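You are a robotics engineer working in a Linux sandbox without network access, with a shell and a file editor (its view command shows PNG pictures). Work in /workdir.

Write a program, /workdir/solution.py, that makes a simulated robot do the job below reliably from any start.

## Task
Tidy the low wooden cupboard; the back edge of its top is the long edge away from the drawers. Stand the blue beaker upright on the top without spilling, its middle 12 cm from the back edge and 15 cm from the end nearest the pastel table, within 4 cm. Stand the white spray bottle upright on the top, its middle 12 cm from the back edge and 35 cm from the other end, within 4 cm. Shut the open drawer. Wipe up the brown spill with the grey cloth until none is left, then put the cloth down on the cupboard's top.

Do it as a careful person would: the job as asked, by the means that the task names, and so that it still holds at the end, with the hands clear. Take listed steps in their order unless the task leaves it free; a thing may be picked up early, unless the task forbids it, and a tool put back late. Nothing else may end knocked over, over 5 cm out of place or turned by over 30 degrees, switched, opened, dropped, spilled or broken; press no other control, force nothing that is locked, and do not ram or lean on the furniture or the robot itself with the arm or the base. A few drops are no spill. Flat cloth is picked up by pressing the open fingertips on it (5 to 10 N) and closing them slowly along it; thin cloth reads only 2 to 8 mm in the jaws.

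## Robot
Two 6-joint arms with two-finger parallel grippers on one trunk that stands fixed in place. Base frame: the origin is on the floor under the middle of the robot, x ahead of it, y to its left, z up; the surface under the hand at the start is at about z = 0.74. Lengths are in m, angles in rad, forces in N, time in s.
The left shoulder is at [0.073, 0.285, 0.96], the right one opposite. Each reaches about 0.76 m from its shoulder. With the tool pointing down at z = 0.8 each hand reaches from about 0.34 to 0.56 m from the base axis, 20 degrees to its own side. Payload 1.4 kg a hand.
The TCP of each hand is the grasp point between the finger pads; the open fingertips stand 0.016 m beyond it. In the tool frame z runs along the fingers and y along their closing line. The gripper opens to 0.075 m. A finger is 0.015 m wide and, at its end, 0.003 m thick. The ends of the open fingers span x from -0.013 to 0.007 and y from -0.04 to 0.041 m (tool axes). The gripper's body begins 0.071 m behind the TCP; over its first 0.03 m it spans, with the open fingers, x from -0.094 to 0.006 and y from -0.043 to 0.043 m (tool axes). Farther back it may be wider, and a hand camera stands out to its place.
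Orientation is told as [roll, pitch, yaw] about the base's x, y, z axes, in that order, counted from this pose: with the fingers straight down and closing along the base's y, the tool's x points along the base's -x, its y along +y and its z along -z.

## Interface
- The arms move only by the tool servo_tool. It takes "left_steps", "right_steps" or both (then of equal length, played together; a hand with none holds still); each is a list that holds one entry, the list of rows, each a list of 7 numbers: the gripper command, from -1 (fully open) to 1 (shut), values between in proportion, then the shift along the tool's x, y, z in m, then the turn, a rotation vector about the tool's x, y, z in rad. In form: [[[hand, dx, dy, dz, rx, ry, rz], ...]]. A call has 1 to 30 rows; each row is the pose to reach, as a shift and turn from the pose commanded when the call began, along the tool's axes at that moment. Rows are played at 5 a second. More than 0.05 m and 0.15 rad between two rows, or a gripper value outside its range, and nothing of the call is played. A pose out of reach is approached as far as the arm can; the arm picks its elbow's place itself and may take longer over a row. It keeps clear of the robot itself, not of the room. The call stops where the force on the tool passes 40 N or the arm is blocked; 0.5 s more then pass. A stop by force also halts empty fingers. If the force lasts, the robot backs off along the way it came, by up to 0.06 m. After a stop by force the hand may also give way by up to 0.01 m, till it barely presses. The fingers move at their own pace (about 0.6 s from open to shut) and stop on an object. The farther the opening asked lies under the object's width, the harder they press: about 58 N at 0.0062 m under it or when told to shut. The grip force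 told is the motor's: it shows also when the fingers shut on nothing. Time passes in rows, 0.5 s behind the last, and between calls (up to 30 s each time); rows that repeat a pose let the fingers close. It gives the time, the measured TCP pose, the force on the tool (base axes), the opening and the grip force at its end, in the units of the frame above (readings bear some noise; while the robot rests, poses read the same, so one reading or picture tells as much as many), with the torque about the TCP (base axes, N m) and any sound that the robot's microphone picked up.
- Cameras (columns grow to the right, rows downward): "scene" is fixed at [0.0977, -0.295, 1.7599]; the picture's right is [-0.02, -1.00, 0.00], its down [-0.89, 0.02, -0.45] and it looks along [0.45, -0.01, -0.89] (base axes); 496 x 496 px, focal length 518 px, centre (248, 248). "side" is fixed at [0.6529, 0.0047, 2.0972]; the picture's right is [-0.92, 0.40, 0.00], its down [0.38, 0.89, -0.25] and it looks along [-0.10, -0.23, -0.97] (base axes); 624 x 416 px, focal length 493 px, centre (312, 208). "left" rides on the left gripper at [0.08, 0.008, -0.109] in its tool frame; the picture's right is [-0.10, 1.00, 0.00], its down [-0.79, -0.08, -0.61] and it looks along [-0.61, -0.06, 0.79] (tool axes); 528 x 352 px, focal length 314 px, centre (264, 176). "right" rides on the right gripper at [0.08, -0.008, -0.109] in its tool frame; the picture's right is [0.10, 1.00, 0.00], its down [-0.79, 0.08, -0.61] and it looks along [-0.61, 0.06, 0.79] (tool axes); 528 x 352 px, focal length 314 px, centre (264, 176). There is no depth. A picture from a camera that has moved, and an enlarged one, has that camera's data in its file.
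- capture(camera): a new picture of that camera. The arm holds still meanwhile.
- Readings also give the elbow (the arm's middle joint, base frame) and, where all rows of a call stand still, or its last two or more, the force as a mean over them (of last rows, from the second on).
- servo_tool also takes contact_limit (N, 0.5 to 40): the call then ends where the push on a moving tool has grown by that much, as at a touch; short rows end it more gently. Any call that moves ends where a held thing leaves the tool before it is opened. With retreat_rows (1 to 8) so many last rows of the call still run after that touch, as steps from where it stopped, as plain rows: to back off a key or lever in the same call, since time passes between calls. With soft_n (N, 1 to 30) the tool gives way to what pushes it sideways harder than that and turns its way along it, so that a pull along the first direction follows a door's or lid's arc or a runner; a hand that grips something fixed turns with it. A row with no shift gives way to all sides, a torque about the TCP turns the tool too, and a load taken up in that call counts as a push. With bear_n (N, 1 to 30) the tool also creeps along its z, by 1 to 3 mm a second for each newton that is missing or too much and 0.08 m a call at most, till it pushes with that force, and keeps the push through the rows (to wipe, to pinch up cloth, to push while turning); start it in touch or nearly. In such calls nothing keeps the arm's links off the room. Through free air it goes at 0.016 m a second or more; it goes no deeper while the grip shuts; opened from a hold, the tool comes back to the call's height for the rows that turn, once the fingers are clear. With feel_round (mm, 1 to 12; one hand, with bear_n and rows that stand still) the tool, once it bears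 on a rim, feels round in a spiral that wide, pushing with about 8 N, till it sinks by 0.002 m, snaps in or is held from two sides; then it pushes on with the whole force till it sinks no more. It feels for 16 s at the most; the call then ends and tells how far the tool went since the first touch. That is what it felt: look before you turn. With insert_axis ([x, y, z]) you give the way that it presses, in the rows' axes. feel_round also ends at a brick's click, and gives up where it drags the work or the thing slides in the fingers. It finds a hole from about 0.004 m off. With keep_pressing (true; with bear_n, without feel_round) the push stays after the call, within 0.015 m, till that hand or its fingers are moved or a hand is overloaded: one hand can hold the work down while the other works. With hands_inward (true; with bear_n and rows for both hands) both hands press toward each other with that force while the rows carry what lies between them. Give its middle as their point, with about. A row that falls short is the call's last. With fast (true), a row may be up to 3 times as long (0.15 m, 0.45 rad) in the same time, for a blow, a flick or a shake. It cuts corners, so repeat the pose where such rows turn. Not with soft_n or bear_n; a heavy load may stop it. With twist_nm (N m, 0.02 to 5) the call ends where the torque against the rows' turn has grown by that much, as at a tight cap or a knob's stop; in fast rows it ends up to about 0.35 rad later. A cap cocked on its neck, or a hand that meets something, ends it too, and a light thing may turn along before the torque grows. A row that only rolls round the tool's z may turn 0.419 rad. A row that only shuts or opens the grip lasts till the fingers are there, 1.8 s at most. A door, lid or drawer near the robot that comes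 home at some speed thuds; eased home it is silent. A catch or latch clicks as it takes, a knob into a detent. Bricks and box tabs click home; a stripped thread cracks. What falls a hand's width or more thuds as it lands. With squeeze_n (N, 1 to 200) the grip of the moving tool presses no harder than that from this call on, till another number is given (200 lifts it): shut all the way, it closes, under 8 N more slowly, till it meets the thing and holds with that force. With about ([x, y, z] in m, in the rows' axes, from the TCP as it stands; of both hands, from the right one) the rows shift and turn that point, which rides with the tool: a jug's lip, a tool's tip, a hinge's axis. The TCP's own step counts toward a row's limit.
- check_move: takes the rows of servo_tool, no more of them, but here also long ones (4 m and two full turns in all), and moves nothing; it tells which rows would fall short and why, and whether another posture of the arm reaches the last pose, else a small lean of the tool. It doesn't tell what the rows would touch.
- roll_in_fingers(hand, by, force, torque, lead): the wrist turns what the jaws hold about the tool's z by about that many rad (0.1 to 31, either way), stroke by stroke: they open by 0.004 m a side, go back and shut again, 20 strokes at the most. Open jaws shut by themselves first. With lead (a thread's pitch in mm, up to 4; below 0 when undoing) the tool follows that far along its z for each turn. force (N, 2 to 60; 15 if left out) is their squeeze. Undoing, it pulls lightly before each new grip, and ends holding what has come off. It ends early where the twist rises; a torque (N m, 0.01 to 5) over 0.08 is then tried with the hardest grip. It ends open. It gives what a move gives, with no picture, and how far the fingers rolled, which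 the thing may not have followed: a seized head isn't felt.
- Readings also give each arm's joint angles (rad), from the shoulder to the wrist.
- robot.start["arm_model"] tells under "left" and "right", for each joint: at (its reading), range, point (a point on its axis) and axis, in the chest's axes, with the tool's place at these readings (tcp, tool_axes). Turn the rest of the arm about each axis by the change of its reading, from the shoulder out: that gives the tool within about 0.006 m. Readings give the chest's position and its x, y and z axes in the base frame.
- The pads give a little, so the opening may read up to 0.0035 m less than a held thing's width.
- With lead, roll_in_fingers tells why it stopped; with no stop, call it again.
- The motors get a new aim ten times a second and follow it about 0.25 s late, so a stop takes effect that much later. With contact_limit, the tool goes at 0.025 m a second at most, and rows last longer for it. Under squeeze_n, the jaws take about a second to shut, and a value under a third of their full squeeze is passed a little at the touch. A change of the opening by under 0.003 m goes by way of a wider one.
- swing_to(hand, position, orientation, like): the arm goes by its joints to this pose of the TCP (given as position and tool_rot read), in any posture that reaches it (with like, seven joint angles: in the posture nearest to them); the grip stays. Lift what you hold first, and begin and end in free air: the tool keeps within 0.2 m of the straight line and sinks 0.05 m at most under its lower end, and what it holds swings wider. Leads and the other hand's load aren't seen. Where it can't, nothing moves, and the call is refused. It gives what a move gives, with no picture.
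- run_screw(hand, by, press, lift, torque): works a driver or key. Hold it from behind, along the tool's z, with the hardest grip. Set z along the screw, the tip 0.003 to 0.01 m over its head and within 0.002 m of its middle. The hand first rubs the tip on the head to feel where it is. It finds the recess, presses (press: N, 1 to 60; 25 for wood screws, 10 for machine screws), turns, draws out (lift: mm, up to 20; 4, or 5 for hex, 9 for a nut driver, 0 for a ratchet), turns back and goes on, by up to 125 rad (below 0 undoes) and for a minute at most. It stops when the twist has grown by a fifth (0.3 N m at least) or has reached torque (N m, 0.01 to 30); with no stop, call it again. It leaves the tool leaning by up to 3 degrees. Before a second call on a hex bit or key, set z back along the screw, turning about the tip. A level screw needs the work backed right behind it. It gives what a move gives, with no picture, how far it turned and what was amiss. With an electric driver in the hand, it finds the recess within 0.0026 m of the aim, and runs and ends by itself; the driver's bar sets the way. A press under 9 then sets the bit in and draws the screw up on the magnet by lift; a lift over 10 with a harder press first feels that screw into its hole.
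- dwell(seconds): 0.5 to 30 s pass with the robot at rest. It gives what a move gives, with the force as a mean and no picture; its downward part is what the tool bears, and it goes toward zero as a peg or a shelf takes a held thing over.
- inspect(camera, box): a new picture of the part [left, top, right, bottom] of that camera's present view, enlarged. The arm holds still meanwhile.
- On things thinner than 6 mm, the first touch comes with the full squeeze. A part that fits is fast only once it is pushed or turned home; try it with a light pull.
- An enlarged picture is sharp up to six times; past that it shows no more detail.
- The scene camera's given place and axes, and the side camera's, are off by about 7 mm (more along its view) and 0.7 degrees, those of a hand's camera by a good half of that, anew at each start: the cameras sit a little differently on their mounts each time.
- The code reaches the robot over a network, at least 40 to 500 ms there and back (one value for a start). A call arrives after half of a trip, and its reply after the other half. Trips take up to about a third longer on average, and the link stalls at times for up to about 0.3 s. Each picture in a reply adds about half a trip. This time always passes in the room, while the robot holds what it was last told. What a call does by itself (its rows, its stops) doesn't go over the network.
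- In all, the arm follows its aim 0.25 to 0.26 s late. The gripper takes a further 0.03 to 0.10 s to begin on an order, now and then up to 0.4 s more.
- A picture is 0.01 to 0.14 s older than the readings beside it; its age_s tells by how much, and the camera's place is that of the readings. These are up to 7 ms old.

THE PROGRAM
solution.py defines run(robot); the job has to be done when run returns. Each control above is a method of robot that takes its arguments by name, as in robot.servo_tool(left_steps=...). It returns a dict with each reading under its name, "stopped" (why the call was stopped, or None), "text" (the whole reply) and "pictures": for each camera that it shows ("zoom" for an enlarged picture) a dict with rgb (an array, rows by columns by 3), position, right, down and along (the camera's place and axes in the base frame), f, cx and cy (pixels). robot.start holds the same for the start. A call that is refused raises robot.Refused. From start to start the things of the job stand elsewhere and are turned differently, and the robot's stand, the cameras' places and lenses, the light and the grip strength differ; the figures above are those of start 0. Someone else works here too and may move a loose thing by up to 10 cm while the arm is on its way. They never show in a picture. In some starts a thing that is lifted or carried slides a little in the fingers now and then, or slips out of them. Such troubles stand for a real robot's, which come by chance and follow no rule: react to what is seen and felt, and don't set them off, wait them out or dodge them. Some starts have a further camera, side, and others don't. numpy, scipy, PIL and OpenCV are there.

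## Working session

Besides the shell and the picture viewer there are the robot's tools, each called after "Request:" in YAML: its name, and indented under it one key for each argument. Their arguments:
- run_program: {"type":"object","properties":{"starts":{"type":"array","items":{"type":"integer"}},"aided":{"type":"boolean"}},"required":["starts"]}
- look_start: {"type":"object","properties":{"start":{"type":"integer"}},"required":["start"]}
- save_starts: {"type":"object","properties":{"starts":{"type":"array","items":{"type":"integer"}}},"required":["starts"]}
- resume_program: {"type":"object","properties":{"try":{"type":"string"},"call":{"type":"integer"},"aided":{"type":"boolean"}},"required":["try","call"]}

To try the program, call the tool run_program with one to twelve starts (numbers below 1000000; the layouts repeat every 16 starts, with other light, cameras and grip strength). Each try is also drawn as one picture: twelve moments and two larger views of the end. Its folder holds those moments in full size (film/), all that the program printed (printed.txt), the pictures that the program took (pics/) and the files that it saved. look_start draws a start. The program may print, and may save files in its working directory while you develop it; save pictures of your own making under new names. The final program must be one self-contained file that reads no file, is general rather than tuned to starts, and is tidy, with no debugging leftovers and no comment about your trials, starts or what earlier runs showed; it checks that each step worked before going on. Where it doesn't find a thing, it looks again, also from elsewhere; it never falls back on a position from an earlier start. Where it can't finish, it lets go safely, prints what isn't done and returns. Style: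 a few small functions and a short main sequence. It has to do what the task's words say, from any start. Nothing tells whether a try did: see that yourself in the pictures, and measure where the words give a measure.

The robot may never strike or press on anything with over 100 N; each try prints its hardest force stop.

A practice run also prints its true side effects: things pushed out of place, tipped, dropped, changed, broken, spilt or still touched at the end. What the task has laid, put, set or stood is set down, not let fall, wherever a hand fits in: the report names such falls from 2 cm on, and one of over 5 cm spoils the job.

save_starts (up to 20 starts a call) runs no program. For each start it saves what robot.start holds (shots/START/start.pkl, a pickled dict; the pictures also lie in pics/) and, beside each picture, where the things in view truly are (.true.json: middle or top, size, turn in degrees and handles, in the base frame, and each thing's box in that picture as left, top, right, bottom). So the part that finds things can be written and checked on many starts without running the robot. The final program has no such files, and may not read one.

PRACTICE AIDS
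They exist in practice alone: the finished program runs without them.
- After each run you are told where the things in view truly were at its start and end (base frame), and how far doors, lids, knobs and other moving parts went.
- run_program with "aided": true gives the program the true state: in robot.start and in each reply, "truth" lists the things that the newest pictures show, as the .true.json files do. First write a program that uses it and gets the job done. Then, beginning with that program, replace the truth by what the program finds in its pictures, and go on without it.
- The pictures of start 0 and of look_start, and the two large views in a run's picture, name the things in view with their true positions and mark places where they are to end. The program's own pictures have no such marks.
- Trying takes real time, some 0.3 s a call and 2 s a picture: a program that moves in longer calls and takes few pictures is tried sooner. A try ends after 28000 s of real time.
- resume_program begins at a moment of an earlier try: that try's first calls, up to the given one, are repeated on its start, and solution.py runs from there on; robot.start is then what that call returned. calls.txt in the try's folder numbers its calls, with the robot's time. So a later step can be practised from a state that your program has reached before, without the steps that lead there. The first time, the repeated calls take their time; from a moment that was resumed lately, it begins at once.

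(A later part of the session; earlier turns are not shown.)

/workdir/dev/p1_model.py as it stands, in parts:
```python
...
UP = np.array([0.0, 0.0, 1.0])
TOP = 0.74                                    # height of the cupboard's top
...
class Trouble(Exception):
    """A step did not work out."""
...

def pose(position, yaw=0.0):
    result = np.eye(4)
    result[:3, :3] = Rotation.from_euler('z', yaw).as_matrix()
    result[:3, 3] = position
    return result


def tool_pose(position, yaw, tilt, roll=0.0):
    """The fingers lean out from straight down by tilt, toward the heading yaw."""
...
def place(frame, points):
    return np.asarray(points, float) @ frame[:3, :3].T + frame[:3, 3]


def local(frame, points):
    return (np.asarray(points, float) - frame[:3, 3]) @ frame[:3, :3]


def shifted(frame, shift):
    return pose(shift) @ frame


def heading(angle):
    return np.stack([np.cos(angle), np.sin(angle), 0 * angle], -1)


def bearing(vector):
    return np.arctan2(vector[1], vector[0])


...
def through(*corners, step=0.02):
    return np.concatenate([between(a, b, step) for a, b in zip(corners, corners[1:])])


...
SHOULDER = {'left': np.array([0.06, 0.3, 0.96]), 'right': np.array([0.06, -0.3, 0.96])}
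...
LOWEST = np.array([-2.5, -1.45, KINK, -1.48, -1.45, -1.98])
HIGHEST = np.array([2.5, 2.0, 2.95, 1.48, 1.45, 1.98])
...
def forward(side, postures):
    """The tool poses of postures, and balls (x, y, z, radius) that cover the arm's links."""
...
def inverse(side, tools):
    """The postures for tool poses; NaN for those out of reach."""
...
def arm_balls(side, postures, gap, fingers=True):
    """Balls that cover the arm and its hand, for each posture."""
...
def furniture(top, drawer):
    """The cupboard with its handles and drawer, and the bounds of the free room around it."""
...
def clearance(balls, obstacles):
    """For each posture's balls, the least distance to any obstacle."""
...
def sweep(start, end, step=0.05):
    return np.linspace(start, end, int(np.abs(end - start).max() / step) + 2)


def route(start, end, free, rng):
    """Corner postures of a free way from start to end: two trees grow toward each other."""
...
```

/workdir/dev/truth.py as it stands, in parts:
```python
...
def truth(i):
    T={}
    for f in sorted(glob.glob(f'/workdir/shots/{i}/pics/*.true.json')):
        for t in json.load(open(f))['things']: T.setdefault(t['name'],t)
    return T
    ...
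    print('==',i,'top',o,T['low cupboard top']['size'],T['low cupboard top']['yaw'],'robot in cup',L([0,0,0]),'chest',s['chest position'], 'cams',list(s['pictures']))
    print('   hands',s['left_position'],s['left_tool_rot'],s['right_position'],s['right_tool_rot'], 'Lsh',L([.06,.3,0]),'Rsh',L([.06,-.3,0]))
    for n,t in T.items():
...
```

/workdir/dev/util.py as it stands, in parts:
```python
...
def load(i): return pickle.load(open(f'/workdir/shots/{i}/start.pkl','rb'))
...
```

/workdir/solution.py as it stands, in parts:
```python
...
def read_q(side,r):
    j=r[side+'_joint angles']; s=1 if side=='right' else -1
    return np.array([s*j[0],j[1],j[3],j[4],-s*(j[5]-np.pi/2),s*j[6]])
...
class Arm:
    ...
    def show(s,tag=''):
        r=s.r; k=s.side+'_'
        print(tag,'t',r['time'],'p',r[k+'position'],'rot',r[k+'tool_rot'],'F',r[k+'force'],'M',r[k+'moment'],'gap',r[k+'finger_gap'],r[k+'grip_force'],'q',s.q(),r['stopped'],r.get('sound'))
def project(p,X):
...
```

```bash
cd /workdir/dev; cat > p2_arm.py <<'E'


# ---------------------------------------------------------------- moving

OPEN = 0.075
FOLDED = np.array([0.0, -0.75, 2.0, 0.75, 0.0, 0.0])
TIP = np.array([0.007, 0.0, 0.016])           # the fingers' foremost corner, in the tool's frame


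class Cell:
    """The robot, its newest readings, and what is known of the room."""

    def __init__(self, robot):
        self.robot, self.reply = robot, robot.start
        self.gap = dict.fromkeys(SHOULDER, OPEN)
        self.rng = np.random.default_rng(0)
        self.top, self.drawer, self.things = None, 0.0, {}

    def tool(self, side):
        result = pose(self.reply[side + '_position'])
        result[:3, :3] = Rotation.from_euler('xyz', self.reply[side + '_tool_rot']).as_matrix() * [-1, 1, -1]
        return result

    def posture(self, side):
        joints, sign = self.reply[side + '_joint angles'], 1 if side == 'right' else -1
        return np.array([sign * joints[0], joints[1], joints[3], joints[4], sign * (np.pi / 2 - joints[5]), sign * joints[6]])

    def obstacles(self, side, but=None):
        other = next(s for s in SHOULDER if s != side)
        centres = arm_balls(other, self.posture(other), OPEN)[0, :, :3]
        frame = pose(SHOULDER[other], self.posture(other)[0])
        found = TRUNK + [(frame, local(frame, centres).min(0) - 0.05, local(frame, centres).max(0) + 0.05)]
        found += [(where, *BOUNDS[name]) for name, where in self.things.items() if name != but]
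        return found + furniture(self.top, self.drawer)

    def play(self, side, way, rows=12, **options):
        """Take the tool through these poses; False if the robot stopped on the way."""
        for first in range(0, len(way), rows):
            steps = np.linalg.inv(self.tool(side)) @ way[first:first + rows]
            table = np.column_stack([np.full(len(steps), 1 - 2 * self.gap[side] / OPEN), steps[:, :3, 3],
                                     Rotation.from_matrix(steps[:, :3, :3]).as_rotvec()])
            self.reply = self.robot.servo_tool(**{side + '_steps': [table.tolist()]}, **options)
            self.show(side, 'play %d' % len(steps), way[first:first + rows][-1])  #DBG
            if self.reply['stopped']:
                return False
        return True

    def move(self, side, *corners, step=0.02, **options):
        if not self.play(side, through(self.tool(side), *corners, step=step), **options):
            raise Trouble(f'the {side} arm was stopped: {self.reply["stopped"]}')

    def settle(self, side, target, within=0.003):
        for _ in range(3):
            if np.linalg.norm(self.tool(side)[:3, 3] - target[:3, 3]) > within:
                self.move(side, target, step=0.01)

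    def grip(self, side, gap, **options):
        self.gap[side] = gap
        self.play(side, np.array([self.tool(side)]), **options)
        return self.reply[side + '_finger_gap']

    def travel(self, side, goal):
        """Go to a posture, well clear of everything."""
        start, obstacles = self.posture(side), self.obstacles(side)

        def room(postures):
            return clearance(arm_balls(side, postures, self.gap[side]), obstacles)

        ends = np.array([start, goal])
        tight = room(ends) - 0.003

        def free(postures):
            apart = np.abs(postures[:, None] - ends).max(-1)
            return room(postures) > np.minimum((tight + 0.06 * np.maximum(apart - 0.15, 0)).min(1), 0.04)

        corners = route(start, goal, free, self.rng)
        for a, b in zip(corners, corners[1:]):
            if not self.play(side, thinned(forward(side, sweep(a, b, 0.004))[0])):
                raise Trouble(f'the {side} arm was stopped: {self.reply["stopped"]}')

    def show(self, side, tag='', aim=None):  #DBG
        r, k = self.reply, side + '_'  #DBG
        err = '' if aim is None else (1000 * (self.tool(side)[:3, 3] - aim[:3, 3])).round()  #DBG
        print('   ', tag, side[0], 't', r['time'], r[k + 'position'], 'err', err, 'F', r[k + 'force'], 'gap', r[k + 'finger_gap'], r[k + 'grip_force'], 'q', self.posture(side).round(2), r['stopped'] or '', [l for l in r['text'].split('\n') if not l.startswith(('left', 'right', 'chest', 'time'))] or '')  #DBG


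def thinned(way, step=0.03, turn=0.1):
    """Evenly spread poses of a dense way, no farther apart than a row may be."""
    shifts = np.linalg.norm(np.diff(way[:, :3, 3], axis=0), axis=1)
    turns = Rotation.from_matrix(way[1:, :3, :3] @ way[:-1, :3, :3].transpose(0, 2, 1)).magnitude()
    length = np.cumsum(np.maximum(shifts / step, turns / turn))
    marks = np.linspace(0, length[-1], int(length[-1]) + 2)[1:]
    return way[1:][np.searchsorted(length, marks - 1e-9)]


def best(value, low, high, rng, count=1500, rounds=6):
    """The parameters between low and high with the highest value: sampled, then narrowed down."""
    tried = rng.uniform(low, high, (8 * count, len(low)))
    for spread in np.geomspace(0.15, 0.015, rounds):
        values = np.nan_to_num(value(tried), nan=-np.inf)
        order = np.argsort(-values)[:max(1, min(40, np.isfinite(values).sum()))]
        found = values[order[0]], tried[order[0]]
        noise = rng.normal(0, spread, (count, len(low))) * np.subtract(high, low)
        tried = np.vstack([tried[order], np.clip(tried[rng.choice(order, count)] + noise, low, high)])
    return found


def way_room(side, ways, gap, obstacles, fingers=True):
    """For each way (poses in a row), the least clearance along it; NaN where it is out of reach."""
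    postures = inverse(side, ways).reshape(len(ways), -1, 6)
    good = np.isfinite(postures).all((1, 2))
    good[good] = np.abs(np.diff(postures[good], axis=1)).max((1, 2), initial=0) < 1.2
    room = np.full(len(ways), np.nan)
    if good.any():
        balls = arm_balls(side, postures[good].reshape(-1, 6), gap, fingers)
        room[good] = clearance(balls, obstacles).reshape(good.sum(), -1).min(1)
    return room


def tip_at(position, yaw, tilt, roll=0.0):
    """The tool pose that has the fingers' foremost corner at this position."""
    result = tool_pose(position, yaw, tilt, roll)
    result[..., :3, 3] -= result[..., :3, :3] @ TIP
    return result
E
python3 - <<'E'
s=open('p1_model.py').read()
s=s.replace('''    return pose(shift) @ frame
''','''    result = frame.copy()
    result[..., :3, 3] += shift
    return result
''')
open('p1_model.py','w').write(s)
E
cat > exp5.py <<'E'

import pickle
np.set_printoptions(precision=4,suppress=True,linewidth=250)
BOUNDS={'beaker':((-.045,-.045,0),(.045,.045,.13)),'bottle':((-.052,-.03,0),(.06,.03,.27)),'sponge':((-.05,-.05,0),(.05,.05,.035))}
LOG=[]
def true_things(cell):
    T={t['name']:t for t in cell.robot.capture(camera='scene')['truth']}
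    T={**{t['name']:t for t in cell.robot.start['truth']},**T}
    c=T['low cupboard top']; yaw=np.radians(c['yaw']); o=np.array(c['top'])
    if heading(yaw+np.pi/2)@o<0: yaw+=np.pi
    cell.top=pose(o-0.008*heading(yaw+np.pi/2),yaw); cell.drawer=T['top low cupboard drawer']['now']
    fl=lambda p:np.array([p[0],p[1],TOP])
    cell.things['beaker']=pose(fl(T['water beaker']['centre']))
    y=np.radians(T['cleaning spray']['yaw'])+np.pi
    cell.things['bottle']=pose(fl(T['cleaning spray']['centre'])-0.003*heading(y),y)
    cell.things['sponge']=pose(fl(T['sponge']['centre']),yaw)
    return T
def snap(cell,side,tag):
    r=cell.robot.capture(camera=side); LOG.append((tag,side,r['pictures'][side],cell.tool(side),r['truth']))
    pickle.dump(LOG,open('log.pkl','wb'))
    print(tag,[(t['name'],t['centre'],t.get('tilt')) for t in r['truth'] if t['name'] in('water beaker','cleaning spray')])
def beaker_grasp(at,yaw,p):
    tilt,wall=p[...,0],np.sign(p[...,1])
    tip=at+(0.043*wall)[...,None]*heading(yaw+np.pi/2)+(0.031*tilt-0.018)[...,None]*heading(yaw)+(0.13-0.024)*UP
    return tip_at(tip,yaw,tilt)
def bottle_grasp(at,yaw,p):
    return tip_at(at+p[...,1:2]*heading(yaw)+p[...,4:5]*UP,yaw,p[...,0])
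def plan(cell,name,goal):
    at=cell.things[name][:3,3]; found=[]
    for side in SHOULDER:
        ob=cell.obstacles(side,name); b0,b1=bearing(at-SHOULDER[side]),bearing(goal-SHOULDER[side])
        def ways(p):
            g=beaker_grasp if name=='beaker' else bottle_grasp
            W=[g(at+t*(goal-at),(1-t)*(b0+p[...,2])+t*(b1+p[...,3]),p) for t in (0,0.5,1)]
            aw=lambda T:shifted(T,0.06*UP if name=='beaker' else -0.08*T[...,:3,2])
            return np.stack([aw(W[0]),*W,aw(W[2])],-3)
        def value(p):
            room=np.minimum(way_room(side,ways(p),OPEN,ob),0.04)
            if name=='beaker': return room-0.03*(p[:,0]-0.45)**2-0.01*(p[:,2]**2+p[:,3]**2)
            return room-0.1*(p[:,0]-1.72)**2-0.02*(p[:,2]**2+p[:,3]**2)+2*p[:,1]
        lo,hi=([0.1,-1,-1,-1],[1.25,1,1,1]) if name=='beaker' else ([1.5,0.004,-.8,-.8,0.158],[1.85,0.012,.8,.8,0.158])
        v,p=best(value,lo,hi,cell.rng); found.append((v,side,p,ways(p)))
    v,side,p,W=max(found,key=lambda f:f[0]); print('plan',name,v,side,p)
    return side,W
def run(robot):
    cell=Cell(robot); true_things(cell)
    for side in SHOULDER: cell.travel(side,FOLDED+[0.9 if side=='left' else -0.9,0,0,0,0,0])
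    for name,g in (('beaker',(0.3,0.115,0)),('bottle',(-0.1,0.115,0))):
        true_things(cell); goal=place(cell.top,g)
        side,W=plan(cell,name,goal)
        far=shifted(W[0],-0.05*W[0][:3,2])
        if np.isnan(inverse(side,far)).any(): far=W[0]
        cell.travel(side,inverse(side,far)[0]); cell.settle(side,far); snap(cell,side,name+' far')
        cell.settle(side,W[0]); snap(cell,side,name+' near')
        mid=W[0].copy(); mid[:3,3]=(W[0][:3,3]+W[1][:3,3])/2
        cell.settle(side,mid); snap(cell,side,name+' mid')
        cell.settle(side,W[1]); snap(cell,side,name+' at')
        cell.grip(side,0,squeeze_n=200); snap(cell,side,name+' shut')
        for k in range(2): cell.move(side,shifted(W[1],0.03*UP),step=0.006)
        cell.reply=robot.dwell(seconds=2); cell.show(side,'dwell'); snap(cell,side,name+' up')
        cell.move(side,shifted(W[2],0.03*UP),shifted(W[3],0.03*UP),step=0.01); cell.settle(side,shifted(W[3],0.03*UP)); snap(cell,side,name+' over')
        for k in range(16):
            cell.play(side,np.array([shifted(cell.tool(side),-0.004*UP)]*2))
            if cell.reply[side+'_force'][2]>8: break
        snap(cell,side,name+' down')
        cell.grip(side,OPEN); snap(cell,side,name+' open')
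        cell.move(side,W[4],step=0.01); snap(cell,side,name+' away')
        true_things(cell); print('RESULT',name,(cell.things[name][:3,3]-goal).round(3))
        cell.travel(side,FOLDED+[0.9 if side=='left' else -0.9,0,0,0,0,0])
E
cat p1_model.py p2_arm.py exp5.py > ../solution.py
cat > fake.py <<'E'
"""kinematic stand-in for the robot, to catch slips in the code before a real try"""
import numpy as np,pickle,json,glob,sys,importlib.util,time
from scipy.spatial.transform import Rotation
from truth import truth
def loadsol(f='/workdir/solution.py'):
    sp=importlib.util.spec_from_file_location('sol',f); S=importlib.util.module_from_spec(sp); sp.loader.exec_module(S); return S
class Fake:
    class Refused(Exception): pass
    def __init__(s,S,i):
        s.S=S; s.start=pickle.load(open(f'/workdir/shots/{i}/start.pkl','rb')); s.start['truth']=list(truth(i).values()); s.r=dict(s.start); s.rows=0
    def servo_tool(s,left_steps=None,right_steps=None,**kw):
        S=s.S; s.r=dict(s.r)
        for side,st in(('left',left_steps),('right',right_steps)):
            if not st: continue
            rows=np.array(st[0]); assert len(rows)<=30; s.rows+=len(rows)
            T=S.pose(s.r[side+'_position']); T[:3,:3]=Rotation.from_euler('xyz',s.r[side+'_tool_rot']).as_matrix()*[-1,1,-1]
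            P=np.vstack([np.zeros(6),rows[:,1:]]); assert np.linalg.norm(np.diff(P[:,:3],axis=0),axis=1).max()<0.05
            R=Rotation.from_rotvec(P[:,3:]); assert (R[:-1].inv()*R[1:]).magnitude().max()<0.15
            D=S.pose(rows[-1,1:4]); D[:3,:3]=R[-1].as_matrix(); T=T@D
            lo,hi=S.LOWEST.copy(),S.HIGHEST.copy(); S.LOWEST[:]=[-2.58,-1.54,0,-1.54,-1.54,-2.06]; S.HIGHEST[:]=[2.58,2.06,3.05,1.54,1.54,2.06]
            q=S.inverse(side,T)[0]; S.LOWEST[:]=lo; S.HIGHEST[:]=hi
            if np.isnan(q).any(): print('FAKE: unreachable',T[:3,3]); continue
            g=1 if side=='right' else -1
            s.r[side+'_position']=T[:3,3].round(4).tolist(); s.r[side+'_tool_rot']=Rotation.from_matrix(T[:3,:3]*[-1,1,-1]).as_euler('xyz').round(3).tolist()
            s.r[side+'_joint angles']=[g*q[0],q[1],0,q[2],q[3],np.pi/2-g*q[4],g*q[5]]; s.r[side+'_finger_gap']=(1-rows[-1,0])*0.0375
        return s.r
    def dwell(s,**k): return s.r
    def capture(s,camera): return s.start
if __name__=='__main__':
    import io,contextlib,warnings; warnings.simplefilter('ignore')
    S=loadsol()
    for i in map(int,sys.argv[1:]):
        f=Fake(S,i); b=io.StringIO(); t=time.time()
        try:
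            with contextlib.redirect_stdout(b): S.run(f)
        finally: print(i,round(time.time()-t,1),'s rows',f.rows,'\n  '.join(l for l in b.getvalue().split('\n') if l.startswith(('plan','FAKE'))))
E
python3 fake.py 0 1 2 3 4 5 6 7 8 9 10 11 12 13 14 15
```

```text
0 21.3 s rows 262 plan beaker 0.03999926052842369 right [0.4507 0.6077 0.0047 0.0071]
  plan bottle 0.06279631542614914 right [ 1.6103  0.012   0.     -0.0044  0.158 ]
1 9.3 s rows 289 plan beaker 0.02326199254593233 left [ 1.1868  1.     -0.016   0.2123]
  plan bottle 0.06089590395930879 left [ 1.5438  0.012  -0.0032 -0.0022  0.158 ]
2 24.7 s rows 259 plan beaker 0.03999926052842369 right [0.4507 0.6077 0.0047 0.0071]
  plan bottle 0.06370729259165758 right [1.6661 0.012  0.0051 0.01   0.158 ]
3 23.0 s rows 267 plan beaker 0.03999926052842369 right [0.4507 0.6077 0.0047 0.0071]
  plan bottle 0.06370823421582067 right [1.6662 0.012  0.0095 0.0045 0.158 ]
4 19.1 s rows 246 plan beaker 0.03999926052842369 right [0.4507 0.6077 0.0047 0.0071]
  plan bottle 0.05916227957784399 right [ 1.5001  0.012   0.0081 -0.01    0.158 ]
5 18.5 s rows 248 plan beaker 0.03999926052842369 right [0.4507 0.6077 0.0047 0.0071]
  plan bottle 0.05916430047746944 right [1.5003 0.012  0.0178 0.0082 0.158 ]
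6 19.3 s rows 259 plan beaker 0.03999926052842369 right [0.4507 0.6077 0.0047 0.0071]
  plan bottle 0.05916260879994442 right [ 1.5001  0.012   0.0076 -0.0096  0.158 ]
7 9.0 s rows 270 plan beaker 0.02326285731813125 left [1.1857 0.2745 0.0003 0.2238]
  plan bottle 0.06090578878480089 left [ 1.5441  0.012  -0.0024  0.0055  0.158 ]
8 18.0 s rows 276 plan beaker 0.03998919905753892 right [ 0.4688  0.2205  0.0016 -0.0043]
  plan bottle 0.06370729259165758 right [1.6661 0.012  0.0051 0.01   0.158 ]
9 8.9 s rows 280 plan beaker 0.020685147000456896 left [ 1.25    0.4679 -0.0963 -0.047 ]
  plan bottle 0.0608706480698941 left [1.5435 0.012  0.0171 0.0202 0.158 ]
10 16.5 s rows 273 plan beaker 0.038103856235362846 right [ 0.6928  0.7463  0.1127 -0.0032]
  plan bottle 0.06309509571307964 right [ 1.6254  0.012  -0.016   0.0148  0.158 ]
11 24.2 s rows 262 plan beaker 0.03999926052842369 right [0.4507 0.6077 0.0047 0.0071]
  plan bottle 0.06309414177100495 right [ 1.625   0.012  -0.0005 -0.0136  0.158 ]
12 19.5 s rows 259 plan beaker 0.039969727800999624 right [ 0.48   -0.901  -0.0183  0.0008]
  plan bottle 0.06309414177100495 right [ 1.625   0.012  -0.0005 -0.0136  0.158 ]
13 19.6 s rows 262 plan beaker 0.03999926052842369 right [0.4507 0.6077 0.0047 0.0071]
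  plan bottle 0.05916323893637966 right [ 1.5001  0.012   0.0077 -0.0077  0.158 ]
14 21.3 s rows 262 plan beaker 0.03999926052842369 right [0.4507 0.6077 0.0047 0.0071]
  plan bottle 0.059163049922177496 right [ 1.5001  0.012   0.0106 -0.0041  0.158 ]
15 22.2 s rows 250 plan beaker 0.03999926052842369 right [0.4507 0.6077 0.0047 0.0071]
  plan bottle 0.05916259441978205 right [ 1.5003  0.012   0.001  -0.0236  0.158 ]
```

Request:
run_program:
  starts: [0,1,10]
  aided: true

```text
start 0: the program crashed; ended at 107 s after 69 calls; force stops 0; side effects: cleaner is still touched; picture: runs/008_start0/film.png
truly, at the start (base frame, m): water beaker middle [0.464, -0.585, 0.805], turned 99.0 degrees; low cupboard top top [0.506, -0.364, 0.74], turned -135.0 degrees; cleaning spray middle [0.787, -0.207, 0.875], turned 121.0 degrees; top low cupboard drawer middle [0.371, -0.23, 0.355], slid to 0.1 (shut 0.0, open 0.365); dusting rag middle [0.637, -0.102, 0.743]; sponge middle [0.385, -0.421, 0.756]; left low cupboard door middle [0.496, -0.039, 0.61], turned to 0.0 degrees (shut 0.0, open 108.0); right low cupboard door middle [0.181, -0.355, 0.61], turned to 0.0 degrees (shut 0.0, open 108.0)
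truly, at the end (base frame, m): water beaker middle [0.382, -0.637, 0.805], turned 75.0 degrees; low cupboard top top [0.506, -0.364, 0.74], turned -135.0 degrees; cleaning spray middle [0.646, -0.366, 0.877], turned 105.0 degrees; top low cupboard drawer middle [0.371, -0.23, 0.355], slid to 0.1 (shut 0.0, open 0.365); dusting rag middle [0.637, -0.102, 0.743]; cleaning spray trigger middle [0.649, -0.406, 0.965], turned to -0.0 degrees (shut 0.0, open 20.0); sponge middle [0.385, -0.421, 0.756]
truly, parts that move: top low cupboard drawer slides from 0 (shut) to 365 (open) mm: 100 at the start, 100 to 100 on the way, 100 at the end; left low cupboard door turns from 0 (shut) to 108 (open) degrees: 0 at the start, 0 to 0 on the way, 0 at the end; right low cupboard door turns from 0 (shut) to 108 (open) degrees: 0 at the start, 0 to 0 on the way, 0 at the end; cleaning spray trigger turns from 0 (shut) to 20 (open) degrees: -0 at the start, -0 to -0 on the way, -0 at the end
2] gap 0.0752 0.1 q [ 0.13  1.18  1.13 -0.77  0.   -0.  ]  
bottle at [('water beaker', [0.382, -0.637, 0.805], 0), ('cleaning spray', [0.787, -0.207, 0.875], 0)]
    play 1 r t 93.0 [0.7817, -0.2055, 0.9051] err [ 0.  1. -0.] F [-6.5, -1.0, 2.0] gap 0.0685 58.8 q [ 0.13  1.18  1.12 -0.77  0.    0.  ]  
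bottle shut [('water beaker', [0.382, -0.637, 0.805], 0), ('cleaning spray', [0.787, -0.207, 0.875], 0)]
    play 5 r t 94.9 [0.7815, -0.2056, 0.9083] err [  0.  -1. -26.] F [14.7, 2.0, -6.1] gap 0.0684 56.4 q [ 0.13  1.16  1.12 -0.72 -0.   -0.  ]  
    play 5 r t 96.5 [0.7777, -0.206, 0.9091] err [ -4.  -1. -25.] F [7.9, 0.9, -4.8] gap 0.0678 55.9 q [ 0.13  1.13  1.14 -0.68 -0.   -0.  ]  
    dwell r t 99.2 [0.7776, -0.206, 0.909] err  F [8.9, 0.6, -5.6] gap 0.0678 56.2 q [ 0.13  1.13  1.14 -0.68 -0.   -0.  ]  
bottle up [('water beaker', [0.382, -0.637, 0.805], 0), ('cleaning spray', [0.781, -0.208, 0.875], 1)]
    play 12 r t 102.5 [0.7043, -0.2875, 0.9095] err [ -4.   7. -25.] F [7.9, 1.2, -7.0] gap 0.0677 55.6 q [ 0.02  0.86  1.7  -0.94 -0.01  0.01]  
    play 10 r t 105.1 [0.6424, -0.3677, 0.9115] err [ -6.   1. -23.] F [8.2, 0.4, -10.1] gap 0.0668 49.7 q [-0.11  0.72  2.01 -1.15 -0.01  0.02]  
    play 3 r t 106.8 [0.641, -0.369, 0.9066] err [ -7.  -1. -28.] F [0.1, 0.1, -1.6] gap 0.0667 49.0 q [-0.12  0.72  2.01 -1.12 -0.01  0.01] stopped in row 3 (right hand): the arm was blocked; the commanded pose is now the measured one ['stops so far: 1', 'stopped in row 3 (right hand): the arm was blocked; the commanded pose is now the measured one']
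Traceback (most recent call last):
  File "solution.py", line 384, in run
    cell.move(side,shifted(W[2],0.03*UP),shifted(W[3],0.03*UP),step=0.01); cell.settle(side,shifted(W[3],0.03*UP)); snap(cell,side,name+' over')
                                                                           ~~~~~~~~~~~^^^^^^^^^^^^^^^^^^^^^^^^^^^^
  File "solution.py", line 254, in settle
    self.move(side, target, step=0.01)
    ~~~~~~~~~^^^^^^^^^^^^^^^^^^^^^^^^^
  File "solution.py", line 249, in move
    raise Trouble(f'the {side} arm was stopped: {self.reply["stopped"]}')
<run_path>.Trouble: the right arm was stopped: stopped in row 3 (right hand): the arm was blocked; the commanded pose is now the measured one

start 1: the program crashed; ended at 110 s after 78 calls; force stops 0; side effects: cleaner is still touched; picture: runs/008_start1/film.png
truly, at the start (base frame, m): water beaker middle [0.697, 0.473, 0.805], turned 16.0 degrees; low cupboard top top [0.506, 0.435, 0.74], turned -45.0 degrees; cleaning spray middle [0.355, 0.828, 0.875], turned -115.0 degrees; top low cupboard drawer middle [0.371, 0.301, 0.355], slid to 0.1 (shut 0.0, open 0.365); dusting rag middle [0.243, 0.566, 0.743]; sponge middle [0.595, 0.241, 0.756]; left low cupboard door middle [0.181, 0.425, 0.61], turned to 0.0 degrees (shut 0.0, open 108.0); right low cupboard door middle [0.496, 0.11, 0.61], turned to 0.0 degrees (shut 0.0, open 108.0)
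truly, at the end (base frame, m): water beaker middle [0.803, 0.308, 0.805], turned 17.0 degrees; low cupboard top top [0.506, 0.435, 0.74], turned -45.0 degrees; cleaning spray middle [0.48, 0.621, 0.876], turned -140.0 degrees; top low cupboard drawer middle [0.371, 0.301, 0.355], slid to 0.1 (shut 0.0, open 0.365); dusting rag middle [0.243, 0.566, 0.743]; cleaning spray trigger middle [0.511, 0.639, 0.967], turned to -0.0 degrees (shut 0.0, open 20.0); sponge middle [0.595, 0.241, 0.756]
truly, parts that move: top low cupboard drawer slides from 0 (shut) to 365 (open) mm: 100 at the start, 100 to 100 on the way, 100 at the end; left low cupboard door turns from 0 (shut) to 108 (open) degrees: 0 at the start, 0 to 0 on the way, 0 at the end; right low cupboard door turns from 0 (shut) to 108 (open) degrees: 0 at the start, 0 to 0 on the way, 0 at the end; cleaning spray trigger turns from 0 (shut) to 20 (open) degrees: -0 at the start, -0 to -0 on the way, -0 at the end
ay 5 l t 93.5 [0.3314, 0.7884, 0.9083] err [-1.  1.  2.] F [-1.4, -3.4, 1.4] gap 0.075 0.0 q [ 1.06  0.66  2.15 -1.22 -0.   -0.  ]  
bottle mid [('water beaker', [0.803, 0.308, 0.805], 0), ('cleaning spray', [0.355, 0.828, 0.875], 0)]
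    play 4 l t 95.3 [0.3514, 0.8224, 0.9051] err [-0.  0. -0.] F [-2.2, -4.8, 2.8] gap 0.075 0.1 q [ 1.06  0.76  1.95 -1.11 -0.   -0.  ]  
bottle at [('water beaker', [0.803, 0.308, 0.805], 0), ('cleaning spray', [0.355, 0.828, 0.875], 0)]
    play 1 l t 97.1 [0.349, 0.8244, 0.9059] err [-2.  2.  1.] F [-1.0, -2.4, 1.9] gap 0.0439 51.3 q [ 1.06  0.76  1.95 -1.11  0.01 -0.  ]  
bottle shut [('water beaker', [0.803, 0.308, 0.805], 0), ('cleaning spray', [0.362, 0.825, 0.876], 3)]
    play 5 l t 99.0 [0.3484, 0.8213, 0.9082] err [ -3.  -1. -27.] F [2.5, 4.7, -6.0] gap 0.0438 50.3 q [ 1.06  0.71  1.94 -0.99  0.   -0.  ]  
    play 5 l t 100.6 [0.3483, 0.8175, 0.9092] err [ -4.  -4. -26.] F [0.7, 4.3, -5.9] gap 0.0438 50.7 q [ 1.06  0.69  1.95 -0.96 -0.   -0.  ]  
    dwell l t 103.2 [0.3483, 0.8174, 0.9093] err  F [1.6, 3.6, -5.7] gap 0.0438 50.7 q [ 1.06  0.69  1.95 -0.96 -0.   -0.  ]  
bottle up [('water beaker', [0.803, 0.308, 0.805], 0), ('cleaning spray', [0.358, 0.817, 0.876], 2)]
    play 12 l t 106.5 [0.4064, 0.7202, 0.9083] err [ -7.  -4. -22.] F [2.4, 5.1, -8.6] gap 0.0438 50.6 q [ 0.89  0.57  2.18 -1.07 -0.04  0.02]  
    play 12 l t 110.1 [0.4706, 0.6214, 0.9039] err [ -6.  -6. -32.] F [-0.1, 0.1, -1.3] gap 0.0438 51.2 q [ 0.67  0.52  2.29 -1.12 -0.03  0.04] stopped in row 12 (left hand): the arm was blocked; the commanded pose is now the measured one ['stops so far: 1', 'stopped in row 12 (left hand): the arm was blocked; the commanded pose is now the measured one']
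Traceback (most recent call last):
  File "solution.py", line 384, in run
    cell.move(side,shifted(W[2],0.03*UP),shifted(W[3],0.03*UP),step=0.01); cell.settle(side,shifted(W[3],0.03*UP)); snap(cell,side,name+' over')
    ~~~~~~~~~^^^^^^^^^^^^^^^^^^^^^^^^^^^^^^^^^^^^^^^^^^^^^^^^^^^^^^^^^^^^
  File "solution.py", line 249, in move
    raise Trouble(f'the {side} arm was stopped: {self.reply["stopped"]}')
<run_path>.Trouble: the left arm was stopped: stopped in row 12 (left hand): the arm was blocked; the commanded pose is now the measured one

start 10: the program crashed; ended at 28 s after 15 calls; force stops 1, the hardest at 40 N; side effects: none; picture: runs/008_start10/film.png
truly, at the start (base frame, m): water beaker middle [0.631, -0.565, 0.805], turned -62.0 degrees; low cupboard top top [0.506, -0.435, 0.74], turned -135.0 degrees; cleaning spray middle [0.772, -0.385, 0.875], turned 63.0 degrees; top low cupboard drawer middle [0.371, -0.301, 0.355], slid to 0.1 (shut 0.0, open 0.365); dusting rag middle [0.637, -0.173, 0.743]; sponge middle [0.366, -0.511, 0.756]; right low cupboard door middle [0.181, -0.425, 0.61], turned to 0.0 degrees (shut 0.0, open 108.0)
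truly, at the end (base frame, m): water beaker middle [0.631, -0.565, 0.805], turned -62.0 degrees; low cupboard top top [0.506, -0.435, 0.74], turned -135.0 degrees; cleaning spray middle [0.772, -0.385, 0.875], turned 63.0 degrees; top low cupboard drawer middle [0.371, -0.301, 0.355], slid to 0.1 (shut 0.0, open 0.365); dusting rag middle [0.637, -0.173, 0.743]; cleaning spray trigger middle [0.755, -0.418, 0.965], turned to -0.0 degrees (shut 0.0, open 20.0); sponge middle [0.366, -0.511, 0.756]
truly, parts that move: top low cupboard drawer slides from 0 (shut) to 365 (open) mm: 100 at the start, 100 to 100 on the way, 100 at the end; right low cupboard door turns from 0 (shut) to 108 (open) degrees: 0 at the start, 0 to 0 on the way, 0 at the end; cleaning spray trigger turns from 0 (shut) to 20 (open) degrees: -0 at the start, -0 to -0 on the way, -0 at the end
   0.  ]  
plan beaker 0.038103856235362846 right [ 0.6928  0.7463  0.1127 -0.0032]
    play 12 r t 18.9 [0.5204, -0.5593, 1.0711] err [-4. -6.  7.] F [-6.6, 3.2, -3.4] gap 0.0749 0.1 q [-0.52  0.47  1.06  0.79  0.01 -0.03]  
    play 5 r t 20.6 [0.6131, -0.5098, 0.9537] err [ 0.  4. -8.] F [-8.7, 3.8, -3.5] gap 0.0749 0.1 q [-0.37  0.9   0.74  0.83  0.04 -0.04]  
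    play 1 r t 21.6 [0.6155, -0.5128, 0.9683] err [2. 1. 7.] F [-0.8, -0.2, -0.4] gap 0.0749 0.1 q [-0.37  0.91  0.67  0.86  0.04 -0.04]  
    play 1 r t 22.4 [0.614, -0.5133, 0.9569] err [ 1.  0. -4.] F [5.5, -2.3, 1.5] gap 0.0749 0.0 q [-0.38  0.92  0.7   0.85  0.04 -0.04]  
    play 1 r t 23.4 [0.6116, -0.5128, 0.9512] err [ -1.   1. -10.] F [11.4, -4.6, 2.6] gap 0.0749 0.2 q [-0.38  0.9   0.75  0.82  0.04 -0.04]  
beaker far [('water beaker', [0.631, -0.565, 0.805], 0), ('cleaning spray', [0.772, -0.385, 0.875], 0)]
    play 5 r t 25.5 [0.6385, -0.5219, 0.9185] err [-5.  2. -4.] F [-4.7, 1.4, -2.8] gap 0.0749 0.1 q [-0.37  1.18  0.33  0.96  0.03 -0.04]  
    play 1 r t 26.5 [0.6438, -0.5247, 0.9187] err [ 0. -1. -4.] F [-3.4, 0.8, -4.5] gap 0.0749 0.0 q [-0.37  1.15  0.41  0.89  0.03 -0.04]  
    play 1 r t 27.5 [0.6295, -0.5186, 0.904] err [-14.   5. -19.] F [-23.9, 9.1, -8.3] gap 0.0749 0.0 q [-0.37  1.11  0.51  0.9   0.03 -0.04] stopped in row 1 (right hand): the force on the tool passed its limit at 40 N (the readings are from after the stop); the commanded pose is now the measured one ['stops so far: 1, the hardest at 40 N', 'stopped in row 1 (right hand): the force on the tool passed its limit at 40 N (the readings are from after the stop); the commanded pose is now the measured one']
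Traceback (most recent call last):
  File "solution.py", line 377, in run
    cell.settle(side,W[0]); snap(cell,side,name+' near')
    ~~~~~~~~~~~^^^^^^^^^^^
  File "solution.py", line 254, in settle
    self.move(side, target, step=0.01)
    ~~~~~~~~~^^^^^^^^^^^^^^^^^^^^^^^^^
  File "solution.py", line 249, in move
    raise Trouble(f'the {side} arm was stopped: {self.reply["stopped"]}')
<run_path>.Trouble: the right arm was stopped: stopped in row 1 (right hand): the force on the tool passed its limit at 40 N (the readings are from after the stop); the commanded pose is now the measured one
```

```bash
cd /workdir; ls; ls dev runs; cat dev/p1_model.py
```

```text
dev
pics
runs
shots
solution.py
start0
dev:
cat.py
core0.py
exp1.py
exp2.py
exp3.py
exp4.py
exp5.py
fake.py
feas.py
k1.py
log.pkl
m1.png
m2.png
m3.png
mont.py
p1_model.py
p2_arm.py
pnp.py
truth.py
util.py
v.png
v2.png

runs:
002_start3
004_start18
004_start2
005_start14
005_start6
005_start8
006_start10
007_start1
008_start0
008_start1
008_start10
import itertools

import cv2
import numpy as np
from scipy.spatial.transform import Rotation

UP = np.array([0.0, 0.0, 1.0])
TOP = 0.74                                    # height of the cupboard's top
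END, BACK, FRONT = 0.45, 0.235, -0.235        # its edges in its own frame: x to the right, y to the back
DRAWER_LOW, DRAWER_HIGH = 0.285, 0.48


class Trouble(Exception):
    """A step did not work out."""


# ---------------------------------------------------------------- poses (4 x 4, base frame)

def pose(position, yaw=0.0):
    result = np.eye(4)
    result[:3, :3] = Rotation.from_euler('z', yaw).as_matrix()
    result[:3, 3] = position
    return result


def tool_pose(position, yaw, tilt, roll=0.0):
    """The fingers lean out from straight down by tilt, toward the heading yaw."""
    angles = np.stack(np.broadcast_arrays(yaw, np.pi - tilt, roll), -1)
    result = np.tile(np.eye(4), angles.shape[:-1] + (1, 1))
    result[..., :3, :3] = Rotation.from_euler('ZYZ', angles).as_matrix()
    result[..., :3, 3] = position
    return result


def place(frame, points):
    return np.asarray(points, float) @ frame[:3, :3].T + frame[:3, 3]


def local(frame, points):
    return (np.asarray(points, float) - frame[:3, 3]) @ frame[:3, :3]


def shifted(frame, shift):
    result = frame.copy()
    result[..., :3, 3] += shift
    return result


def heading(angle):
    return np.stack([np.cos(angle), np.sin(angle), 0 * angle], -1)


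def bearing(vector):
    return np.arctan2(vector[1], vector[0])


def between(start, end, step=0.02, turn=0.08):
    """Poses on the straight way from start (left out) to end."""
    shift = end[:3, 3] - start[:3, 3]
    spin = Rotation.from_matrix(end[:3, :3] @ start[:3, :3].T).as_rotvec()
    count = int(max(np.linalg.norm(shift) / step, np.linalg.norm(spin) / turn)) + 1
    parts = np.arange(1, count + 1)[:, None] / count
    way = np.tile(start, (count, 1, 1))
    way[:, :3, :3] = Rotation.from_rotvec(parts * spin).as_matrix() @ start[:3, :3]
    way[:, :3, 3] += parts * shift
    return way


def through(*corners, step=0.02):
    return np.concatenate([between(a, b, step) for a, b in zip(corners, corners[1:])])


# ---------------------------------------------------------------- the arm's model
# A posture is (yaw, shoulder, elbow, wrist pitch, wrist bend, roll), alike for both arms.

SHOULDER = {'left': np.array([0.06, 0.3, 0.96]), 'right': np.array([0.06, -0.3, 0.96])}
HUB, UPPER, FORE, KINK, WRIST, HAND, CRANK = 0.02, 0.264, 0.2522, 0.2402, 0.074, 0.1663, 0.044
LOWEST = np.array([-2.5, -1.45, KINK, -1.48, -1.45, -1.98])
HIGHEST = np.array([2.5, 2.0, 2.95, 1.48, 1.45, 1.98])
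BODY_BALLS = np.array([[-0.044, 0, -0.125, 0.034], [-0.085, 0, -0.09, 0.022], [0.085, 0, -0.117, 0.02],
                       [0.05, 0, -0.118, 0.012], [0.015, 0, -0.118, 0.012]]
                      + [[x, y, -0.075, 0.017] for x in (-0.008, -0.044, -0.08) for y in (-0.03, 0, 0.03)])
FINGER_BALLS = np.array([[0, 0.002, 0.01, 0.007], [-0.002, 0.004, -0.008, 0.009], [-0.016, 0.004, -0.008, 0.009],
                         [-0.004, 0.009, -0.03, 0.012], [-0.036, 0.009, -0.03, 0.012], [-0.007, 0.014, -0.053, 0.015],
                         [-0.044, 0.014, -0.053, 0.015], [-0.08, 0.008, -0.055, 0.013]])


def forward(side, postures):
    """The tool poses of postures, and balls (x, y, z, radius) that cover the arm's links."""
    yaw, shoulder, elbow, pitch, bend, roll = np.atleast_2d(postures).T[..., None]
    out, across = heading(yaw[:, 0]), heading(yaw[:, 0] + np.pi / 2)

    def link(angle):
        return np.sin(angle) * out + np.cos(angle) * UP

    root = SHOULDER[side] + HUB * out
    knee = root + UPPER * link(shoulder)
    wrist = knee + FORE * link(shoulder + elbow - KINK)
    along, under = link(shoulder + elbow + pitch), link(shoulder + elbow + pitch + np.pi / 2)
    centre = wrist + WRIST * along
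    z = np.cos(bend) * along + np.sin(bend) * across
    x = np.cos(roll) * under + np.sin(roll) * np.cross(z, under)
    tools = np.tile(np.eye(4), (len(z), 1, 1))
    tools[:, :3] = np.stack([x, np.cross(z, x), z, centre + HAND * z + CRANK * x], -1)
    bracket = knee + 0.06 * link(shoulder + elbow - np.pi / 2)
    balls = [(root + t * (knee - root), 0.035) for t in (0.5, 0.75)] + [(knee, 0.05)]
    balls += [(bracket + t * (wrist - bracket), 0.042) for t in np.linspace(0, 1, 6)]
    balls += [(centre, 0.04), (centre - 0.055 * under, 0.04)]
    return tools, np.stack([np.column_stack([c, np.full(len(c), r)]) for c, r in balls], 1)


def inverse(side, tools):
    """The postures for tool poses; NaN for those out of reach."""
    x, _, z, position = np.reshape(tools, (-1, 4, 4))[:, :3].transpose(2, 0, 1)
    centre = position - HAND * z - CRANK * x - SHOULDER[side]
    yaw = bearing(centre.T)
    out, across = heading(yaw), heading(yaw + np.pi / 2)
    lean = (np.arctan2((z * out).sum(1), z[:, 2]) + 1) % (2 * np.pi) - 1
    far, high = (centre * out).sum(1) - HUB - WRIST * np.sin(lean), centre[:, 2] - WRIST * np.cos(lean)
    cosine = (far ** 2 + high ** 2 - UPPER ** 2 - FORE ** 2) / (2 * UPPER * FORE)
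    fold = np.arccos(np.clip(cosine, -1, 1))
    shoulder = np.arctan2(far, high) - np.arctan2(FORE * np.sin(fold), UPPER + FORE * cosine)
    under = np.cos(lean)[:, None] * out - np.sin(lean)[:, None] * UP
    roll = np.arctan2((x * np.cross(z, under)).sum(1), (x * under).sum(1))
    bend = np.arcsin(np.clip((z * across).sum(1), -1, 1))
    postures = np.column_stack([yaw, shoulder, fold + KINK, lean - shoulder - fold - KINK, bend, roll])
    postures[(cosine > 1) | ((postures < LOWEST) | (postures > HIGHEST)).any(1)] = np.nan
    return postures


def arm_balls(side, postures, gap, fingers=True):
    """Balls that cover the arm and its hand, for each posture."""
    tools, links = forward(side, postures)
    finger = FINGER_BALLS[FINGER_BALLS[:, 2] < (1 if fingers else -0.05)] + [0, gap / 2, 0, 0]
    hand = np.tile(np.vstack([BODY_BALLS, finger, finger * [1, -1, 1, 1]]), (len(tools), 1, 1))
    hand[..., :3] = hand[..., :3] @ tools[:, :3, :3].transpose(0, 2, 1) + tools[:, None, :3, 3]
    return np.concatenate([links, hand], 1)


# ---------------------------------------------------------------- keeping clear
# An obstacle is (frame, lowest corner, highest corner).

TRUNK = [(np.eye(4), (-0.08, -0.425, 0.805), (0.17, 0.425, 0.855)),
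         (np.eye(4), (-0.09, -0.09, 0.0), (0.09, 0.09, 0.81)),
         (np.eye(4), (-0.075, -0.04, 0.85), (0.005, 0.04, 1.6))]


def furniture(top, drawer):
    """The cupboard with its handles and drawer, and the bounds of the free room around it."""
    high = DRAWER_HIGH - TOP
    return [(top, (-END, FRONT, -TOP), (END, BACK, 0)),
            (top, (-0.055, FRONT - 0.048, -0.22), (0.055, FRONT, -0.04)),
            (top, (-END, FRONT - drawer, -TOP), (END, FRONT, high)),
            (top, (-0.095, FRONT - drawer - 0.048, -0.37), (0.095, FRONT, -0.35)),
            (top, (-2, -2, -TOP), (-END - 0.2, 2, 2)),
            (top, (-2, BACK + 0.2, -TOP), (2, 2, 2)),
            (top, (END + 0.15, -2, -TOP), (2, 2, 0.2))]


def clearance(balls, obstacles):
    """For each posture's balls, the least distance to any obstacle."""
    least = np.full(balls.shape[:-1], np.inf)
    for frame, low, high in obstacles:
        points = local(frame, balls[..., :3])
        outside = np.maximum(low - points, points - high)
        least = np.minimum(least, np.linalg.norm(np.maximum(outside, 0), axis=-1) + np.minimum(outside.max(-1), 0))
    return (least - balls[..., 3]).min(-1)


def sweep(start, end, step=0.05):
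    return np.linspace(start, end, int(np.abs(end - start).max() / step) + 2)


def route(start, end, free, rng):
    """Corner postures of a free way from start to end: two trees grow toward each other."""
    trees = ([[start]], [[end]])
    target = end
    for turn in range(1500):
        tips = []
        for tree in trees if turn % 2 else trees[::-1]:
            branch = min(tree, key=lambda b: np.abs(b[-1] - target).sum())
            line = sweep(branch[-1], target)
            target = line[max(np.argmin(np.append(free(line), False)) - 1, 0)]
            tips.append(branch + [target])
            tree.append(tips[-1])
        if np.allclose(tips[0][-1], tips[1][-1]):
            first, second = tips if turn % 2 else tips[::-1]
            return shortened(first + second[::-1], free)
        target = np.clip(rng.uniform(-0.3, 1.3) * (end - start) + start + rng.normal(0, 0.7, 6), LOWEST + 0.1, HIGHEST - 0.1)
    raise Trouble('no free way for the arm')


def shortened(corners, free):
    line = np.concatenate([sweep(a, b, 0.2) for a, b in zip(corners, corners[1:])])
    kept = [0]
    while kept[-1] < len(line) - 1:
        ends = range(len(line) - 1, kept[-1] + 1, -1)
        kept.append(next((k for k in ends if free(sweep(line[kept[-1]], line[k])).all()), kept[-1] + 1))
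    return line[kept]
```

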